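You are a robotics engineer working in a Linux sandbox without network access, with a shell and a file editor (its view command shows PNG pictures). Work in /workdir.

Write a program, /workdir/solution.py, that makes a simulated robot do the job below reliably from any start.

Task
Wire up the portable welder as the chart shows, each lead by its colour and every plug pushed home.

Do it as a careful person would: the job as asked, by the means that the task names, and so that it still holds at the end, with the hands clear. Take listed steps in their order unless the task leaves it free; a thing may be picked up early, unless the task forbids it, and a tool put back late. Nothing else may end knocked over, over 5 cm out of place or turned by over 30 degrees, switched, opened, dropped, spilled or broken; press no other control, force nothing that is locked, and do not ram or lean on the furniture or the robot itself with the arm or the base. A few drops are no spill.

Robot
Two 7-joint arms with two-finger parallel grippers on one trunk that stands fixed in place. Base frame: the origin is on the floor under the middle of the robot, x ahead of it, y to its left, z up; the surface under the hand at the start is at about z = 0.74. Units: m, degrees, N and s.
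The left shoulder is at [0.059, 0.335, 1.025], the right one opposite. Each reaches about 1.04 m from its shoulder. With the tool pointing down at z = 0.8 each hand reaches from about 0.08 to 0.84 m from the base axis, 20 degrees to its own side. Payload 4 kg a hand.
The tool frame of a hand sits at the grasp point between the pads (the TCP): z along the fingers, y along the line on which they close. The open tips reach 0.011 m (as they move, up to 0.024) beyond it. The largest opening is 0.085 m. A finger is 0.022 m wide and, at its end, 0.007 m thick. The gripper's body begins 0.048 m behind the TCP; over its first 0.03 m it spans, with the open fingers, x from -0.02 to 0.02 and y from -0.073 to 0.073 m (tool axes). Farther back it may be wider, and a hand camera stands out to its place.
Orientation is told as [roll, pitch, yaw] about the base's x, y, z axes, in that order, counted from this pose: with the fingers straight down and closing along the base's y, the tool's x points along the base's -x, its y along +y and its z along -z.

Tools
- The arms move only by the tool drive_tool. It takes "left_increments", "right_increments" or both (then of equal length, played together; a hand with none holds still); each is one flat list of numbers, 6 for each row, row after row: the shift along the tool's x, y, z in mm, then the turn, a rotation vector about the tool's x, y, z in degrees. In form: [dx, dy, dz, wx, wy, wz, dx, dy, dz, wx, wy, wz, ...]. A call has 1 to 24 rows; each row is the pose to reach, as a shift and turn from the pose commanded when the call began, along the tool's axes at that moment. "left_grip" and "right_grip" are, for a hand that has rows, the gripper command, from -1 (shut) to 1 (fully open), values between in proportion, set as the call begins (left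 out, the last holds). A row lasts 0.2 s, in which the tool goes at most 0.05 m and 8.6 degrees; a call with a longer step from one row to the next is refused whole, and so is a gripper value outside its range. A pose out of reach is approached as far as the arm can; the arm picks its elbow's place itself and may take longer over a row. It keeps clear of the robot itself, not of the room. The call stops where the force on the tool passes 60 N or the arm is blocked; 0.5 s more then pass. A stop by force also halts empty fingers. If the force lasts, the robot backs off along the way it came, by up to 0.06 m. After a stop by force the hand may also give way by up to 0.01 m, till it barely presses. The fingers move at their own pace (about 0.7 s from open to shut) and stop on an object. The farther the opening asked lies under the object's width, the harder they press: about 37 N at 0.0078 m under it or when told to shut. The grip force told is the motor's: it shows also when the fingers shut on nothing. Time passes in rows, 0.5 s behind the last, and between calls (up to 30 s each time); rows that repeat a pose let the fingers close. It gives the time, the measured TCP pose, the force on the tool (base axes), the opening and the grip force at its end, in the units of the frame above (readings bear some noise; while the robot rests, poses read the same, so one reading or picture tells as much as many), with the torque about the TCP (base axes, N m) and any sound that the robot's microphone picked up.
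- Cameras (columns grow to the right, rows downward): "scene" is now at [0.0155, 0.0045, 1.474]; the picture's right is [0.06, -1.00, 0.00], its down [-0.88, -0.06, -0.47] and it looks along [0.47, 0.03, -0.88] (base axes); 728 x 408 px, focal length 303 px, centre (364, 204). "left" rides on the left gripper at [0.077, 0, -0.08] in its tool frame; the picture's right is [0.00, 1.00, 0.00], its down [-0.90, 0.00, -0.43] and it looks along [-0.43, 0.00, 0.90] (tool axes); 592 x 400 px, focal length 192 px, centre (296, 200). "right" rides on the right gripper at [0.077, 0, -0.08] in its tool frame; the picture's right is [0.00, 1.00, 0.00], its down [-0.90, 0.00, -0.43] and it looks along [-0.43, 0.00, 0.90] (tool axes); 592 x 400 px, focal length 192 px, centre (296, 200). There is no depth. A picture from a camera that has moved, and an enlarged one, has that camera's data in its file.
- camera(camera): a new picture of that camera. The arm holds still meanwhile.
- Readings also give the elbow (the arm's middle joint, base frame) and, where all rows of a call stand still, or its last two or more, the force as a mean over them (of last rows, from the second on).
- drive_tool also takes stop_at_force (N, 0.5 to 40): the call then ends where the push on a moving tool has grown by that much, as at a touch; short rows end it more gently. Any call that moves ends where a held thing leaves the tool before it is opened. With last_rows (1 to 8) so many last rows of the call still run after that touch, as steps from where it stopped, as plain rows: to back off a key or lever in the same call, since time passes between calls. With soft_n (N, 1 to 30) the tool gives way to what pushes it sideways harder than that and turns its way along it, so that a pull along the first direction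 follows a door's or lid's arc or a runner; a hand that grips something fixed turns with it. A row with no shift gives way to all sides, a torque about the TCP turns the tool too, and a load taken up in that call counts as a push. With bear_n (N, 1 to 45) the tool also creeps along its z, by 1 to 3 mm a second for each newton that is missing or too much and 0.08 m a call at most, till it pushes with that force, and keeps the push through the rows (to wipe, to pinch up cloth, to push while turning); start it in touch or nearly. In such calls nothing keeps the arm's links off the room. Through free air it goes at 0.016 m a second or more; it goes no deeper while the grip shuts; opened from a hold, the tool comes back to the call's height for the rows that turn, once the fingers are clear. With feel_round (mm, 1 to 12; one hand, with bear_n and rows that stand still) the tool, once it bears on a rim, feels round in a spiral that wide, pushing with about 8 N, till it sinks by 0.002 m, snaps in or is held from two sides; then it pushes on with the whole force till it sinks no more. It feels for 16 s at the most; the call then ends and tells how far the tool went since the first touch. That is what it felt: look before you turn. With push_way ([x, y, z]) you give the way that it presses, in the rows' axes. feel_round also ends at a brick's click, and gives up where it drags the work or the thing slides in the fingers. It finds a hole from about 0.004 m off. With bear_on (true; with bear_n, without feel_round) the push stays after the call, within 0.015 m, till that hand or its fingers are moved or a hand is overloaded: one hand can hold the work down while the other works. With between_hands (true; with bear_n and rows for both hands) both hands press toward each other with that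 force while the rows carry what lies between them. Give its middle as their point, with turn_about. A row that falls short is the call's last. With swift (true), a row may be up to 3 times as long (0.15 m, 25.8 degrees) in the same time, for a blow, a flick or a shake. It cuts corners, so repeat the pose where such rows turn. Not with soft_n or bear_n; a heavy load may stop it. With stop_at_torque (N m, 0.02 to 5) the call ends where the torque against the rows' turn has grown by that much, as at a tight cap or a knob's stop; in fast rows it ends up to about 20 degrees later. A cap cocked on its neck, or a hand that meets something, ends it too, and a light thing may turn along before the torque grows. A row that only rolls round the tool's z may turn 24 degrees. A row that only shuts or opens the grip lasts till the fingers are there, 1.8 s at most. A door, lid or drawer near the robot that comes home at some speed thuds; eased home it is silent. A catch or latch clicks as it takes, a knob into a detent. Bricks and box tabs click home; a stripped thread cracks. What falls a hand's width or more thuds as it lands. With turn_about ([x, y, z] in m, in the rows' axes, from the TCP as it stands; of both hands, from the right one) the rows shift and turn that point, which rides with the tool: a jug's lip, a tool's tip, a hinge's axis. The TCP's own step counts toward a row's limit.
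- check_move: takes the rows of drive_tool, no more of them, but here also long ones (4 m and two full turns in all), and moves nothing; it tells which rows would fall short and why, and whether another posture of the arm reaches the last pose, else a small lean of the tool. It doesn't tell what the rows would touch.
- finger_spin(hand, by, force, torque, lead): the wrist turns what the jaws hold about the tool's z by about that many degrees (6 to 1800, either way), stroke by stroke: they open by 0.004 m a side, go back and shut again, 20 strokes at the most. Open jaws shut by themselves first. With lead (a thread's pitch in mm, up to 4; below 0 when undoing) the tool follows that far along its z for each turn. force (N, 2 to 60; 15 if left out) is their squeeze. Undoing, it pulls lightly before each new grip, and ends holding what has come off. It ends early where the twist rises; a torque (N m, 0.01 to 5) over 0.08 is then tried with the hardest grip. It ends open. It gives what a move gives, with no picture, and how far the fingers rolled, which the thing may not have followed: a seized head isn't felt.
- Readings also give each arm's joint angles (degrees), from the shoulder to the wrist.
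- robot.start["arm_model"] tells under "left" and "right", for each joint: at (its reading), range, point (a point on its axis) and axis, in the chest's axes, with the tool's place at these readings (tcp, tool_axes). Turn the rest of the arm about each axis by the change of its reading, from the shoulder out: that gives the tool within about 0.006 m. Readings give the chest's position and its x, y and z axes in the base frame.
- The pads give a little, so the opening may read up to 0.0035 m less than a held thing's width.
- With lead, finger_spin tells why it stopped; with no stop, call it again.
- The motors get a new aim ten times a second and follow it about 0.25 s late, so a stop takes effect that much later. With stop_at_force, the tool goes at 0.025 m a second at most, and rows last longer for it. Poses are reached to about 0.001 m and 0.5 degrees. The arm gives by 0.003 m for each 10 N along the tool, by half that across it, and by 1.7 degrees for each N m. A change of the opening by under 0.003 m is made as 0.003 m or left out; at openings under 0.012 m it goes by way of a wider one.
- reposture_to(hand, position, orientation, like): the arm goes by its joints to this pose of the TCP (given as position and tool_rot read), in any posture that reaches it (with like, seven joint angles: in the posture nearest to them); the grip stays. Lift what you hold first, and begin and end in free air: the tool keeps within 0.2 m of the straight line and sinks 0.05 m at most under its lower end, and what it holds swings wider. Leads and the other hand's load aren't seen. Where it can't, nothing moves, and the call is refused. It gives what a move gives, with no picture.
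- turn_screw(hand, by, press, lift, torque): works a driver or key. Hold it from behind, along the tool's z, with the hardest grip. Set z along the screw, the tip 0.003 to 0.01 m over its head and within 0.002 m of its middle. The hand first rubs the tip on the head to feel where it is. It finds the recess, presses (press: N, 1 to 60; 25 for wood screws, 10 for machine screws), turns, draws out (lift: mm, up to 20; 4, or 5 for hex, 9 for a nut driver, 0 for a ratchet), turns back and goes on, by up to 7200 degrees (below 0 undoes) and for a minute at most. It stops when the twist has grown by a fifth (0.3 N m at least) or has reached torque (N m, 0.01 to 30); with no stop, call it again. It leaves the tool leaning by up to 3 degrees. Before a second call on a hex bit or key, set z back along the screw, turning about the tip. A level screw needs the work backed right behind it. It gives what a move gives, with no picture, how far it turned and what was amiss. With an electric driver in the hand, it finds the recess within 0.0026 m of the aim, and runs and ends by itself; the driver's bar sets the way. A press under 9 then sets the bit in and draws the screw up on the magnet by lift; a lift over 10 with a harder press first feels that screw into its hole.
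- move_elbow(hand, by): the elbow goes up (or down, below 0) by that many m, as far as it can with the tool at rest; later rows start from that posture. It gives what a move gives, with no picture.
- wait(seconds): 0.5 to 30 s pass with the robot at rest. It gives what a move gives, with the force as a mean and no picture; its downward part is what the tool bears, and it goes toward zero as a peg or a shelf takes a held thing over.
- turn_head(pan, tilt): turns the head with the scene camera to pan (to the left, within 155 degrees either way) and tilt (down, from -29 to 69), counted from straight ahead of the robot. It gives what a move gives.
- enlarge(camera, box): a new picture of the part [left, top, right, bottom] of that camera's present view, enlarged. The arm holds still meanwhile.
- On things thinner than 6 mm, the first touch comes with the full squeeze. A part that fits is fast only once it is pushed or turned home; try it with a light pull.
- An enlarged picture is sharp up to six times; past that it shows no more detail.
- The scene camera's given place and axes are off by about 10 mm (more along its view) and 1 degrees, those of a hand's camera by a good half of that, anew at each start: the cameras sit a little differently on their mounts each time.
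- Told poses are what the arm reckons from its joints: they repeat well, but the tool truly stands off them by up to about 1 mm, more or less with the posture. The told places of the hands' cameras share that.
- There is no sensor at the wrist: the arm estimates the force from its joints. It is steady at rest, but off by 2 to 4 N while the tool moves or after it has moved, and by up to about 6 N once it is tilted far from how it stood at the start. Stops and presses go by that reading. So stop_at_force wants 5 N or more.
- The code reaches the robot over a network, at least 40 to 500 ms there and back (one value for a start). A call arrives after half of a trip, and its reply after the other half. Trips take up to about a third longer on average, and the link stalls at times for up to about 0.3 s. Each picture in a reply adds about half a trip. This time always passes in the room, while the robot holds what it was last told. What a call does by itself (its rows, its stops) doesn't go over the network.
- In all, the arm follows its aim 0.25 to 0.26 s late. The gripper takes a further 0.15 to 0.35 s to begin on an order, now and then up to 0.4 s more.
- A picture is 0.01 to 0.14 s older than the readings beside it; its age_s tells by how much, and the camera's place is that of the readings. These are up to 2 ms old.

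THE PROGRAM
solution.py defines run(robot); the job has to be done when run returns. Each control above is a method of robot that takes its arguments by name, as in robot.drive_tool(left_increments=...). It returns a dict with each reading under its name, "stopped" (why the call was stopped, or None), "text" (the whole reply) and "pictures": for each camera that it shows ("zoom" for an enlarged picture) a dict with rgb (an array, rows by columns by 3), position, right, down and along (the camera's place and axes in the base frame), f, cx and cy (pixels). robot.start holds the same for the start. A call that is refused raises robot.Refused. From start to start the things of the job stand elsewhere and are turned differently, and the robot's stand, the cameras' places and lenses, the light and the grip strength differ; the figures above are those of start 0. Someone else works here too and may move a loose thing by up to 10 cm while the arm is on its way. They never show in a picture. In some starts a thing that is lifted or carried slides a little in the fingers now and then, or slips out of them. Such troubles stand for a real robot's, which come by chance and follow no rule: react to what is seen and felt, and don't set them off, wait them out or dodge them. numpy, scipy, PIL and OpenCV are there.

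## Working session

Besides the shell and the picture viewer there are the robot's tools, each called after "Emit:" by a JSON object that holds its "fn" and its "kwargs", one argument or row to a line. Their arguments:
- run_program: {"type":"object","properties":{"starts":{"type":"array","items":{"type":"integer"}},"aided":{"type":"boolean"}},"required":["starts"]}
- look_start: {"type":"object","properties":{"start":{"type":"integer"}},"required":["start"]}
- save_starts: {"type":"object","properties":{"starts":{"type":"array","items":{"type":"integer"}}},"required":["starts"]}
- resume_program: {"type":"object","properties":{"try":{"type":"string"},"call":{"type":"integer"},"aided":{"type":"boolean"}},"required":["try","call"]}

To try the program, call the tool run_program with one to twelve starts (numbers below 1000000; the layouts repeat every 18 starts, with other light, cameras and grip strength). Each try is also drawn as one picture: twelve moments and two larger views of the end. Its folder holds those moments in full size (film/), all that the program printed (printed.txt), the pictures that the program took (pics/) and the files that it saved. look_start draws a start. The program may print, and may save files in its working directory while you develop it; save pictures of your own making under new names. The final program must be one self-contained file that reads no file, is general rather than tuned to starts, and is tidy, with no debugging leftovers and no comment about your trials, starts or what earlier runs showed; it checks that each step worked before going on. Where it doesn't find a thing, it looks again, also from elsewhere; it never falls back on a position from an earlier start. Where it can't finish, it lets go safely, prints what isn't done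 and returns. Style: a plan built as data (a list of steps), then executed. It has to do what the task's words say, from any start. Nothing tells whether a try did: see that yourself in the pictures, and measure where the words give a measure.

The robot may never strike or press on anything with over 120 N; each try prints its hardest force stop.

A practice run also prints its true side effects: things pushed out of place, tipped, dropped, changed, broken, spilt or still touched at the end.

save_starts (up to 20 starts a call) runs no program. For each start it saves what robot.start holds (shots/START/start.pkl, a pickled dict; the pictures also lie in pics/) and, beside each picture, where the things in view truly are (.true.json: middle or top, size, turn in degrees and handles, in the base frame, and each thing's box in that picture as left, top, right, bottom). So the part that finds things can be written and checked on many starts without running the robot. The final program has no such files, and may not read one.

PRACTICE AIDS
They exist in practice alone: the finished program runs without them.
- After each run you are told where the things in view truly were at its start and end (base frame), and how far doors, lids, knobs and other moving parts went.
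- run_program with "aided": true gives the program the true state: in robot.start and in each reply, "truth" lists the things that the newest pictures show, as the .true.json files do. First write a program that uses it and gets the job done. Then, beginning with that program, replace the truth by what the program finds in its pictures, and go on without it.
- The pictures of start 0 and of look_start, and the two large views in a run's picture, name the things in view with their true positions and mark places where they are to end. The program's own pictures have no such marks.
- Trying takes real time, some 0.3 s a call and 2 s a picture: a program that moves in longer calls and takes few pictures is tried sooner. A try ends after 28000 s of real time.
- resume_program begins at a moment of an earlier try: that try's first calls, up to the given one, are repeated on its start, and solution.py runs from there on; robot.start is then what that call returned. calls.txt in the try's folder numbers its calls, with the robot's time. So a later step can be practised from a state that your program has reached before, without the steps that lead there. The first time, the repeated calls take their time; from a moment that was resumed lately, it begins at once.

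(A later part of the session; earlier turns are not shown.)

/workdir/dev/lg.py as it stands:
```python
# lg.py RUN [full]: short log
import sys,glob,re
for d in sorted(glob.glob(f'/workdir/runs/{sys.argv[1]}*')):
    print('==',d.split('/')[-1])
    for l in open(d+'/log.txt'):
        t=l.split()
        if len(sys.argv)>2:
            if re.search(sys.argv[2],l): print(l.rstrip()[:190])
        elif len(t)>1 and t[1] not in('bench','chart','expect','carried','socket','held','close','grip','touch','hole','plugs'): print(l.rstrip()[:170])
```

Emit:
{"fn": "run_program", "kwargs": {
  "starts": [0,2,3,4,13,7]
}}

```text
start 0: the program ran to its end; ended at 536 s after 263 calls; force stops 0; side effects: none; picture: runs/022_start0/film.png
truly, at the start (base frame, m): yellow lead middle [0.295, 0.31, 0.744]; yellow plug middle [0.285, 0.187, 0.747], turned 66.0 degrees; yellow plug middle [0.326, 0.19, 0.747], turned -172.0 degrees; blue lead middle [0.445, -0.263, 0.743]; blue plug middle [0.398, -0.156, 0.747], turned -146.0 degrees; blue plug middle [0.433, -0.137, 0.747], turned -142.0 degrees; red lead middle [0.293, 0.185, 0.743]; red plug middle [0.307, 0.05, 0.747], turned -77.0 degrees; red plug middle [0.346, 0.062, 0.747], turned -2.0 degrees; green lead middle [0.308, -0.245, 0.743]; green plug middle [0.278, -0.114, 0.747], turned -10.0 degrees; green plug middle [0.318, -0.11, 0.747], turned -5.0 degrees; stylus stand middle [0.527, -0.141, 0.797], turned -83.0 degrees; lens stand middle [0.471, 0.169, 0.795], turned -83.0 degrees; battery pack middle [0.455, 0.277, 0.765], turned -84.0 degrees; earth block middle [0.516, -0.248, 0.76], turned -86.0 degrees
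truly, at the end (base frame, m): yellow lead middle [0.437, 0.179, 0.827]; yellow plug middle [0.465, 0.037, 0.826], turned -64.0 degrees; yellow plug middle [0.425, 0.274, 0.804], turned 11.0 degrees; blue lead middle [0.488, 0.162, 0.879]; blue plug middle [0.468, 0.078, 0.826], turned -145.0 degrees; blue plug middle [0.441, 0.165, 0.782], turned 46.0 degrees; red lead middle [0.467, -0.04, 0.838]; red plug middle [0.497, -0.144, 0.784], turned -19.0 degrees; red plug middle [0.461, -0.048, 0.816], turned -27.0 degrees; green lead middle [0.491, -0.131, 0.841]; green plug middle [0.486, -0.25, 0.784], turned -109.0 degrees; green plug middle [0.463, -0.006, 0.816], turned -174.0 degrees; purple cloth middle [0.409, 0.519, 0.753], its own corners [[0.283, 0.609, 0.746], [0.282, 0.423, 0.748], [0.553, 0.45, 0.746], [0.546, 0.606, 0.746]], 64% lying open; pink mailer left inner wall middle [0.36, -0.498, 0.741], turned to 0.0 degrees (shut 90.0, open 0.0); pink mailer left wall top middle [0.36, -0.53, 0.741], turned to 0.0 degrees (shut 90.0, open 0.0); wooden tray middle [0.41, 0.515, 0.749], turned -90.0 degrees
truly, parts that move: pink mailer left inner wall turns from 90 (shut) to 0 (open) degrees: 0 at the start, 0 to 0 on the way, 0 at the end; pink mailer left wall top turns from 90 (shut) to 0 (open) degrees: 0 at the start, 0 to 0 on the way, 0 at the end; pink mailer left outer wall turns from 90 (shut) to 0 (open) degrees: -0 at the start, -0 to -0 on the way, -0 at the end; pink mailer left front ear turns from 90 (shut) to 0 (open) degrees: -0 at the start, -0 to -0 on the way, -0 at the end
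Done: all plugs are home.

start 2: the program ran to its end; ended at 903 s after 431 calls; force stops 0; side effects: none; picture: runs/022_start2/film.png
truly, at the start (base frame, m): yellow lead middle [0.251, 0.217, 0.743]; yellow plug middle [0.258, 0.093, 0.747], turned -157.0 degrees; yellow plug middle [0.297, 0.101, 0.747], turned -155.0 degrees; blue lead middle [0.37, -0.162, 0.743]; blue plug middle [0.348, -0.041, 0.747], turned -172.0 degrees; blue plug middle [0.388, -0.038, 0.747], turned -164.0 degrees; red lead middle [0.355, 0.211, 0.743]; red plug middle [0.335, 0.078, 0.747], turned -170.0 degrees; red plug middle [0.375, 0.078, 0.747], turned -13.0 degrees; green lead middle [0.277, -0.223, 0.743]; green plug middle [0.257, -0.09, 0.747], turned -14.0 degrees; green plug middle [0.297, -0.09, 0.747], turned -9.0 degrees; battery pack middle [0.456, 0.289, 0.765], turned -85.0 degrees; lens stand middle [0.508, 0.186, 0.795], turned -87.0 degrees; stylus stand middle [0.457, -0.148, 0.797], turned -94.0 degrees; portable welder middle [0.474, 0.02, 0.776], turned -90.0 degrees
truly, at the end (base frame, m): yellow lead middle [0.454, 0.138, 0.83]; yellow plug middle [0.443, -0.027, 0.826], turned -100.0 degrees; yellow plug middle [0.427, 0.285, 0.804], turned 28.0 degrees; blue lead middle [0.439, 0.073, 0.804]; blue plug middle [0.435, 0.014, 0.827], turned -130.0 degrees; blue plug middle [0.45, 0.178, 0.782], turned 155.0 degrees; red lead middle [0.419, -0.154, 0.813]; red plug middle [0.458, -0.11, 0.817], turned -22.0 degrees; red plug middle [0.424, -0.182, 0.784], turned 177.0 degrees; green lead middle [0.468, -0.181, 0.829]; green plug middle [0.45, -0.068, 0.816], turned -172.0 degrees; green plug middle [0.47, -0.249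, 0.784], turned 52.0 degrees; purple cloth middle [0.409, 0.519, 0.753], its own corners [[0.283, 0.609, 0.746], [0.282, 0.423, 0.748], [0.554, 0.449, 0.746], [0.547, 0.606, 0.746]], 64% lying open; pink mailer left inner wall middle [0.36, -0.498, 0.741], turned to 0.0 degrees (shut 90.0, open 0.0); pink mailer left wall top middle [0.36, -0.53, 0.741], turned to 0.0 degrees (shut 90.0, open 0.0); wooden tray middle [0.41, 0.515, 0.749], turned -90.0 degrees
truly, parts that move: pink mailer left inner wall turns from 90 (shut) to 0 (open) degrees: 0 at the start, 0 to 0 on the way, 0 at the end; pink mailer left wall top turns from 90 (shut) to 0 (open) degrees: 0 at the start, 0 to 0 on the way, 0 at the end; pink mailer left outer wall turns from 90 (shut) to 0 (open) degrees: -0 at the start, -0 to -0 on the way, -0 at the end; pink mailer left back ear turns from 90 (shut) to 0 (open) degrees: 0 at the start, 0 to 0 on the way, 0 at the end; pink mailer left front ear turns from 90 (shut) to 0 (open) degrees: -0 at the start, -0 to -0 on the way, -0 at the end
blue lead: no loose plug is to be seen
the blue lead is not connected after 6 attempts
red lead: it is not where it was seen
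the red lead is not connected after 6 attempts
Done: all plugs are home.

start 3: the program ran to its end; ended at 568 s after 262 calls; force stops 0; side effects: none; picture: runs/022_start3/film.png
truly, at the start (base frame, m): yellow lead middle [0.387, 0.175, 0.743]; yellow plug middle [0.385, 0.051, 0.747], turned -161.0 degrees; yellow plug middle [0.424, 0.057, 0.747], turned -159.0 degrees; blue lead middle [0.45, -0.218, 0.743]; blue plug middle [0.437, -0.094, 0.747], turned -177.0 degrees; blue plug middle [0.477, -0.096, 0.747], turned -139.0 degrees; red lead middle [0.465, 0.112, 0.743]; red plug middle [0.445, -0.021, 0.747], turned -172.0 degrees; red plug middle [0.485, -0.021, 0.747], turned -10.0 degrees; green lead middle [0.3, -0.24, 0.73]; green plug middle [0.342, -0.114, 0.747], turned 150.0 degrees; green plug middle [0.377, -0.135, 0.747], turned 149.0 degrees; battery pack middle [0.59, 0.17, 0.765], turned -92.0 degrees; lens stand middle [0.581, 0.08, 0.795], turned -90.0 degrees; earth block middle [0.58, -0.347, 0.76], turned -89.0 degrees; round tin middle [0.605, -0.495, 0.748], turned -90.0 degrees
truly, at the end (base frame, m): yellow lead middle [0.559, 0.076, 0.83]; yellow plug middle [0.582, -0.065, 0.826], turned -48.0 degrees; yellow plug middle [0.56, 0.171, 0.804], turned 2.0 degrees; blue lead middle [0.554, -0.032, 0.822]; blue plug middle [0.55, 0.08, 0.782], turned -154.0 degrees; blue plug middle [0.574, -0.024, 0.826], turned -168.0 degrees; red lead middle [0.576, -0.139, 0.823]; red plug middle [0.597, -0.245, 0.784], turned -51.0 degrees; red plug middle [0.6, -0.147, 0.816], turned 11.0 degrees; green lead middle [0.587, -0.236, 0.836]; green plug middle [0.55, -0.347, 0.784], turned -146.0 degrees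; green plug middle [0.591, -0.106, 0.816], turned -106.0 degrees; pink mailer left inner wall middle [0.46, -0.598, 0.741], turned to 0.0 degrees (shut 90.0, open 0.0); purple cloth middle [0.509, 0.419, 0.753], its own corners [[0.383, 0.509, 0.746], [0.382, 0.323, 0.748], [0.654, 0.349, 0.746], [0.647, 0.506, 0.746]], 64% lying open; pink mailer left wall top middle [0.46, -0.63, 0.741], turned to 0.0 degrees (shut 90.0, open 0.0); wooden tray middle [0.51, 0.415, 0.749], turned -90.0 degrees
truly, parts that move: pink mailer left inner wall turns from 90 (shut) to 0 (open) degrees: 0 at the start, 0 to 0 on the way, 0 at the end; pink mailer left wall top turns from 90 (shut) to 0 (open) degrees: 0 at the start, 0 to 0 on the way, 0 at the end; pink mailer left front ear turns from 90 (shut) to 0 (open) degrees: -0 at the start, -0 to -0 on the way, -0 at the end; pink mailer left outer wall turns from 90 (shut) to 0 (open) degrees: -0 at the start, -0 to -0 on the way, -0 at the end
Done: all plugs are home.

start 4: the program ran to its end; ended at 480 s after 257 calls; force stops 0; side effects: none; picture: runs/022_start4/film.png
truly, at the start (base frame, m): yellow lead middle [0.299, 0.17, 0.743]; yellow plug middle [0.24, 0.06, 0.747], turned 174.0 degrees; yellow plug middle [0.278, 0.047, 0.747], turned -177.0 degrees; blue lead middle [0.329, -0.148, 0.743]; blue plug middle [0.344, -0.024, 0.747], turned 174.0 degrees; blue plug middle [0.382, -0.036, 0.747], turned -30.0 degrees; red lead middle [0.347, 0.259, 0.744]; red plug middle [0.322, 0.127, 0.747], turned 176.0 degrees; red plug middle [0.361, 0.125, 0.747], turned 178.0 degrees; green lead middle [0.302, -0.214, 0.744]; green plug middle [0.245, -0.092, 0.747], turned -161.0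 degrees; green plug middle [0.293, -0.079, 0.747], turned 178.0 degrees; stylus stand middle [0.533, -0.144, 0.797], turned -98.0 degrees; battery pack middle [0.525, 0.273, 0.765], turned -88.0 degrees; portable welder middle [0.498, 0.019, 0.776], turned -99.0 degrees; lens stand middle [0.481, 0.18, 0.795], turned -90.0 degrees
truly, at the end (base frame, m): yellow lead middle [0.515, 0.163, 0.83]; yellow plug middle [0.495, 0.272, 0.804], turned -26.0 degrees; yellow plug middle [0.48, 0.044, 0.826], turned -10.0 degrees; blue lead middle [0.462, 0.149, 0.913]; blue plug middle [0.45, 0.18, 0.782], turned -145.0 degrees; blue plug middle [0.487, 0.085, 0.826], turned 162.0 degrees; red lead middle [0.549, -0.075, 0.877]; red plug middle [0.504, -0.14, 0.784], turned -42.0 degrees; red plug middle [0.466, -0.039, 0.816], turned -15.0 degrees; green lead middle [0.503, -0.13, 0.833]; green plug middle [0.508, -0.242, 0.784], turned 171.0 degrees; green plug middle [0.473, 0.002, 0.816], turned -4.0 degrees; purple cloth middle [0.409, 0.519, 0.753], its own corners [[0.283, 0.609, 0.746], [0.282, 0.423, 0.748], [0.553, 0.45, 0.746], [0.546, 0.606, 0.746]], 64% lying open; pink mailer left inner wall middle [0.36, -0.498, 0.741], turned to 0.0 degrees (shut 90.0, open 0.0); pink mailer left wall top middle [0.36, -0.53, 0.741], turned to 0.0 degrees (shut 90.0, open 0.0); wooden tray middle [0.41, 0.515, 0.749], turned -90.0 degrees
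truly, parts that move: pink mailer left inner wall turns from 90 (shut) to 0 (open) degrees: 0 at the start, 0 to 0 on the way, 0 at the end; pink mailer left wall top turns from 90 (shut) to 0 (open) degrees: 0 at the start, 0 to 0 on the way, 0 at the end; pink mailer left outer wall turns from 90 (shut) to 0 (open) degrees: -0 at the start, -0 to -0 on the way, -0 at the end; pink mailer left front ear turns from 90 (shut) to 0 (open) degrees: -0 at the start, -0 to -0 on the way, -0 at the end
Done: all plugs are home.

start 13: the program ran to its end; ended at 561 s after 267 calls; force stops 0; side effects: none; picture: runs/022_start13/film.png
truly, at the start (base frame, m): yellow lead middle [0.271, 0.183, 0.742]; yellow plug middle [0.293, 0.061, 0.747], turned 19.0 degrees; yellow plug middle [0.331, 0.075, 0.747], turned 19.0 degrees; blue lead middle [0.396, -0.241, 0.743]; blue plug middle [0.414, -0.118, 0.747], turned 169.0 degrees; blue plug middle [0.452, -0.131, 0.747], turned -154.0 degrees; red lead middle [0.424, 0.194, 0.743]; red plug middle [0.386, 0.07, 0.747], turned 165.0 degrees; red plug middle [0.424, 0.057, 0.747], turned -23.0 degrees; green lead middle [0.279, -0.152, 0.742]; green plug middle [0.314, -0.022, 0.747], turned 157.0 degrees; green plug middle [0.351, -0.038, 0.747], turned 157.0 degrees; battery pack middle [0.507, 0.286, 0.765], turned -97.0 degrees; lens stand middle [0.552, 0.17, 0.795], turned -90.0 degrees; earth block middle [0.516, -0.244, 0.76], turned -83.0 degrees; stylus stand middle [0.541, -0.141, 0.797], turned -96.0 degrees
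truly, at the end (base frame, m): yellow lead middle [0.509, 0.178, 0.846]; yellow plug middle [0.477, 0.29, 0.804], turned -45.0 degrees; yellow plug middle [0.512, 0.042, 0.826], turned -15.0 degrees; blue lead middle [0.504, 0.058, 0.834]; blue plug middle [0.521, 0.17, 0.782], turned -150.0 degrees; blue plug middle [0.516, 0.084, 0.826], turned -173.0 degrees; red lead middle [0.581, -0.093, 0.857]; red plug middle [0.511, -0.138, 0.784], turned -5.0 degrees; red plug middle [0.504, -0.041, 0.816], turned 2.0 degrees; green lead middle [0.513, -0.137, 0.853]; green plug middle [0.487, -0.248, 0.784], turned -144.0 degrees; green plug middle [0.508, 0.001, 0.816], turned -171.0 degrees; pink mailer left inner wall middle [0.41, -0.498, 0.741], turned to 0.0 degrees (shut 90.0, open 0.0); purple cloth middle [0.459, 0.519, 0.753], its own corners [[0.333, 0.609, 0.746], [0.332, 0.423, 0.748], [0.603, 0.45, 0.746], [0.596, 0.606, 0.746]], 64% lying open; pink mailer left wall top middle [0.41, -0.53, 0.741], turned to 0.0 degrees (shut 90.0, open 0.0); pink mailer left front ear middle [0.329, -0.571, 0.741], turned to -0.0 degrees (shut 90.0, open 0.0)
truly, parts that move: pink mailer left inner wall turns from 90 (shut) to 0 (open) degrees: 0 at the start, 0 to 0 on the way, 0 at the end; pink mailer left wall top turns from 90 (shut) to 0 (open) degrees: 0 at the start, 0 to 0 on the way, 0 at the end; pink mailer left front ear turns from 90 (shut) to 0 (open) degrees: -0 at the start, -0 to -0 on the way, -0 at the end; pink mailer left outer wall turns from 90 (shut) to 0 (open) degrees: -0 at the start, -0 to -0 on the way, -0 at the end
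Done: all plugs are home.

start 7: the program ran to its end; ended at 598 s after 290 calls; force stops 0; side effects: none; picture: runs/022_start7/film.png
truly, at the start (base frame, m): yellow lead middle [0.337, 0.304, 0.743]; yellow plug middle [0.282, 0.192, 0.747], turned -25.0 degrees; yellow plug middle [0.32, 0.181, 0.747], turned 169.0 degrees; blue lead middle [0.347, -0.136, 0.743]; blue plug middle [0.344, -0.011, 0.747], turned -176.0 degrees; blue plug middle [0.383, -0.019, 0.747], turned -159.0 degrees; red lead middle [0.338, 0.203, 0.745]; red plug middle [0.342, 0.072, 0.747], turned -160.0 degrees; red plug middle [0.382, 0.078, 0.747], turned 6.0 degrees; green lead middle [0.318, -0.21, 0.744]; green plug middle [0.248, -0.096, 0.747], turned -153.0 degrees; green plug middle [0.274, -0.084, 0.747], turned -164.0 degrees; lens stand middle [0.457, 0.175, 0.795], turned -87.0 degrees; portable welder middle [0.477, 0.021, 0.776], turned -92.0 degrees; battery pack middle [0.524, 0.281, 0.765], turned -95.0 degrees; stylus stand middle [0.471, -0.132, 0.797], turned -98.0 degrees
truly, at the end (base frame, m): yellow lead middle [0.511, 0.162, 0.873]; yellow plug middle [0.455, 0.043, 0.826], turned -11.0 degrees; yellow plug middle [0.494, 0.283, 0.804], turned 47.0 degrees; blue lead middle [0.424, 0.082, 0.81]; blue plug middle [0.456, 0.085, 0.827], turned -154.0 degrees; blue plug middle [0.425, 0.173, 0.782], turned 161.0 degrees; red lead middle [0.472, -0.021, 0.847]; red plug middle [0.442, -0.128, 0.784], turned -28.0 degrees; red plug middle [0.453, -0.041, 0.816], turned -32.0 degrees; green lead middle [0.496, -0.132, 0.829]; green plug middle [0.454, 0.001, 0.816], turned -11.0 degrees; green plug middle [0.5, -0.24, 0.784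], turned -173.0 degrees; purple cloth middle [0.409, 0.519, 0.753], its own corners [[0.283, 0.609, 0.746], [0.282, 0.423, 0.748], [0.553, 0.45, 0.746], [0.546, 0.606, 0.746]], 64% lying open; pink mailer left inner wall middle [0.36, -0.498, 0.741], turned to 0.0 degrees (shut 90.0, open 0.0); wooden tray middle [0.41, 0.515, 0.749], turned -90.0 degrees; pink mailer left wall top middle [0.36, -0.53, 0.741], turned to 0.0 degrees (shut 90.0, open 0.0)
truly, parts that move: pink mailer left inner wall turns from 90 (shut) to 0 (open) degrees: 0 at the start, 0 to 0 on the way, 0 at the end; pink mailer left wall top turns from 90 (shut) to 0 (open) degrees: 0 at the start, 0 to 0 on the way, 0 at the end; pink mailer left outer wall turns from 90 (shut) to 0 (open) degrees: -0 at the start, -0 to -0 on the way, -0 at the end
Done: all plugs are home.
```

```bash
cd /workdir/dev; python3 lg.py 022_start2 'route|PRINT|moved [a-z]|fetched|pinch|nohole|out |press heard= |plugs' | cut -c1-175; for s in 0 3 4 13 7; do python3 lg.py 022_start$s 'order|None at|PRINT|moved [a-z]|fetched|nohole|out |press heard= '| cut -c1-175; done
```

```text
== 022_start2
74 plugs blue p0=[0.347 -0.041 0.747 -0.075 0.997 0.001] p1=[0.388 -0.038 0.747 -0.090 0.996 0.026]
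100 route arm=left socket=('welder', 0) style=(78, 0, 0.03) at=[0.347 -0.041 0.747] gcost=0.394 cost=6.7 tried=1
148 plugs blue p0=[0.400 -0.029 0.748 -0.038 0.998 -0.041]
157 route arm=left socket=None style=(70, 0, 0.03) at=[0.398 -0.110 0.834] gcost=2.6 cost=3.3 tried=1
159 pinch #26 goal=[0.321 -0.039 0.852]
171 fetched stopped=None width=2.3 F=[0.700 -1.6 -0.200]
182 plugs blue p0=[0.402 -0.087 0.747 0.378 -0.926 0.011]
190 route arm=right socket=None style=(50, -16, 0.03) at=[0.366 0.114 0.746] gcost=8.1 cost=11.3 tried=1
193 pinch #30 goal=[0.405 0.160 0.774]
204 fetched stopped=None width=2.3 F=[-1.5 -0.400 -4.6]
215 plugs blue p0=[0.402 -0.051 0.747 -0.009 -1.000 -0.020]
223 route arm=right socket=None style=(70, 0, 0.03) at=[0.414 0.144 0.746] gcost=3.5 cost=5.6 tried=1
225 pinch #34 goal=[0.343 0.029 0.767]
238 fetched stopped=None width=2.3 F=[1.7 -1.1 -0.800]
249 plugs blue
249 PRINT blue lead: no loose plug is to be seen
266 plugs blue p0=[0.446 -0.096 0.748 0.938 -0.343 -0.041]
276 route arm=right socket=None style=(70, -8, 0.03) at=[0.359 -0.038 0.760] gcost=2.3 cost=3.5 tried=1
278 pinch #43 goal=[0.313 0.062 0.778]
290 fetched stopped=None width=2.9 F=[1.4 -0.100 -2.4]
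301 PRINT the blue lead is not connected after 6 attempts
301 plugs red p0=[0.377 0.089 0.747 0.078 -0.992 0.103] p1=[0.334 0.088 0.747 0.015 -1.000 -0.001]
313 route arm=left socket=None style=(70, 0, 0.03) at=[0.333 0.142 0.743] gcost=1.3 cost=1.8 tried=1
315 pinch #47 goal=[0.271 0.044 0.768]
328 fetched stopped=None width=2.3 F=[-0.100 -1.0 0.300]
340 plugs red p0=[0.271 -0.001 0.747 0.015 -1.000 -0.005] p1=[0.384 0.079 0.747 0.357 -0.934 -0.023]
348 route arm=right socket=('welder', 3) style=(70, 0, 0.03) at=[0.271 -0.001 0.747] gcost=0.320 cost=6.4 tried=1
392 plugs red p0=[0.417 -0.035 0.747 -0.059 -0.996 0.059]
403 route arm=right socket=None style=(70, 8, 0.03) at=[0.421 0.121 0.840] gcost=3.4 cost=5.6 tried=1
406 pinch #60 goal=[0.340 0.020 0.856]
418 fetched stopped=None width=2.9 F=[0.200 -0.100 3.8]
432 plugs red p0=[0.416 -0.065 0.747 -0.087 -0.996 0.012]
443 route arm=left socket=None style=(50, 30, 0.03) at=[0.407 0.108 0.809] gcost=5.1 cost=8.0 tried=1
445 pinch #64 goal=[0.331 0.020 0.830]
447 PRINT red lead: it is not where it was seen
455 plugs red p0=[0.416 -0.065 0.747 -0.088 -0.996 0.006]
465 route arm=right socket=None style=(70, -105, 0.03) at=[0.405 0.111 0.820] gcost=3.8 cost=9.4 tried=1
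470 pinch #68 goal=[0.368 -0.029 0.830]
482 fetched stopped=None width=2.9 F=[0.600 3.7 -5.3]
494 moved welder by=[-5.5 -69 0.000] yaw=10.2
494 moved earth by=[1.9 -5.8 0.000] yaw=3.0
494 plugs red p0=[0.466 -0.421 0.753 -0.304 -0.907 0.291]
506 route arm=right socket=None style=(90, 0, 0.03) at=[0.466 -0.421 0.753] gcost=0.480 cost=0.720 tried=1
508 pinch #72 goal=[0.386 -0.367 0.769]
521 fetched stopped=None width=14.0 F=[-1.0 0.600 -4.0]
534 moved stylus by=[-3.2 -35 0.000] yaw=13.0
534 PRINT the red lead is not connected after 6 attempts
534 plugs green p0=[0.296 -0.100 0.747 -0.005 1.000 -0.006] p1=[0.256 -0.101 0.747 -0.005 1.000 0.000]
542 route arm=left socket=('welder', 2) style=(78, 0, 0.022) at=[0.256 -0.101 0.747] gcost=0.480 cost=3.1 tried=1
586 plugs green p0=[0.293 -0.097 0.747 -0.602 0.798 -0.016]
602 route arm=left socket=None style=(70, 0, 0.03) at=[0.325 -0.140 0.746] gcost=1.3 cost=1.6 tried=1
604 pinch #85 goal=[0.309 -0.194 0.769]
617 fetched stopped=None width=2.9 F=[1.1 -0.700 0.500]
634 plugs green p0=[0.275 -0.172 0.747 -0.936 0.352 0.002]
642 route arm=left socket=('earth', 0) style=(78, 0, 0.03) at=[0.275 -0.172 0.747] gcost=0.000 cost=3.0 tried=1
681 plugs yellow p0=[0.296 0.101 0.747 0.214 -0.977 -0.021] p1=[0.257 0.092 0.747 0.213 -0.977 -0.000]
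692 route arm=right socket=('battery', 0) style=(78, 0, 0.03) at=[0.296 0.101 0.747] gcost=0.431 cost=2.9 tried=1
736 plugs yellow p0=[0.265 0.124 0.747 -0.505 -0.862 -0.032]
743 route arm=left socket=('welder', 1) style=(78, 0, 0.03) at=[0.265 0.124 0.747] gcost=0.000 cost=3.8 tried=1
781 plugs blue p0=[0.312 -0.092 0.747 0.253 -0.967 -0.002]
789 route arm=right socket=('lens', 0) style=(70, 0, 0.03) at=[0.312 -0.092 0.747] gcost=0.320 cost=3.6 tried=1
832 press heard= went=[-1.7 -4.8 -9.5] F=[-5.2 5.4 8.9] how=[26, 4] st=
849 moved lens by=[-27.1 -5.0 0.000] yaw=5.0
849 plugs red p0=[0.383 -0.379 0.748 -0.389 -0.921 -0.012]
859 route arm=right socket=('stylus', 0) style=(78, 0, 0.03) at=[0.383 -0.379 0.748] gcost=0.000 cost=4.6 tried=1
903 moved welder by=[0.986 0.412 0.000] yaw=1.000
903 PRINT Done: all plugs are home.
== 022_start0
78 order order=['blue', 'yellow', 'red', 'green']
320 moved lens by=[-0.453 2.7 0.000] yaw=-1.000
487 moved lens by=[0.334 -2.5 0.000] yaw=1.000
535 moved stylus by=[2.8 -1.6 0.000] yaw=1.000
535 PRINT Done: all plugs are home.
== 022_start3
79 order order=['red', 'blue', 'yellow', 'green']
388 moved battery by=[6.6 1.2 0.000] yaw=-1.0
423 nohole #69
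445 moved battery by=[-6.7 -1.7 0.000] yaw=-1.0
513 moved welder by=[-7.0 -0.610 0.000] yaw=-6.1
513 moved battery by=[-6.0 -2.2 0.000] yaw=1.0
567 moved welder by=[5.4 0.837 0.000] yaw=5.0
567 moved battery by=[6.4 2.3 0.000] yaw=1.0
567 moved lens by=[6.2 0.495 0.000] yaw=1.0
567 PRINT Done: all plugs are home.
== 022_start4
72 order order=['red', 'yellow', 'green', 'blue']
320 nohole #57
480 PRINT Done: all plugs are home.
== 022_start13
79 order order=['red', 'blue', 'green', 'yellow']
353 moved welder by=[-3.2 -0.580 0.000]
391 moved welder by=[1.2 1.2 0.000] yaw=4.0
507 moved stylus by=[0.685 2.3 0.000] yaw=1.000
560 moved stylus by=[0.804 -2.1 0.000] yaw=1.000
560 PRINT Done: all plugs are home.
== 022_start7
79 order order=['red', 'yellow', 'green', 'blue']
279 fetched stopped=None width=2.8 F=[2.7 -3.0 2.1]
531 fetched stopped=None width=2.4 F=[0.900 0.900 1.4]
597 PRINT Done: all plugs are home.
```

```bash
cd /workdir; ls; ls dev; wc -l dev/p*.py dev/dbg.py solution.py
```

```text
dev
pics
runs
shots
solution.py
start0
v
base.py
cal0.pkl
conv.py
dbg.py
e1.py
e2.py
e3.py
e4.py
e5.py
g1.py
kin.py
lg.py
lib.py
lv.py
map1.py
map2.py
mk.sh
mont.py
off.py
old3
p1.py
p2.py
p2b.py
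p2c.py
p3.py
p4.py
p5.py
sh.py
sv.py
t1.py
t10.py
t11.py
t12.py
t13.py
t14.py
t15.py
t16.py
t17.py
t18.py
t19.py
t2.py
t20.py
t21.py
t22.py
t23.py
t24.py
t25.py
t3.py
t4.py
t5.py
t6.py
t7.py
t8.py
t9.py
tr.py
vis.py
x1.py
   338 dev/p1.py
   224 dev/p2.py
   181 dev/p2b.py
    39 dev/p2c.py
   124 dev/p3.py
   247 dev/p4.py
   412 dev/p5.py
    49 dev/dbg.py
  1614 solution.py
  3228 total
```

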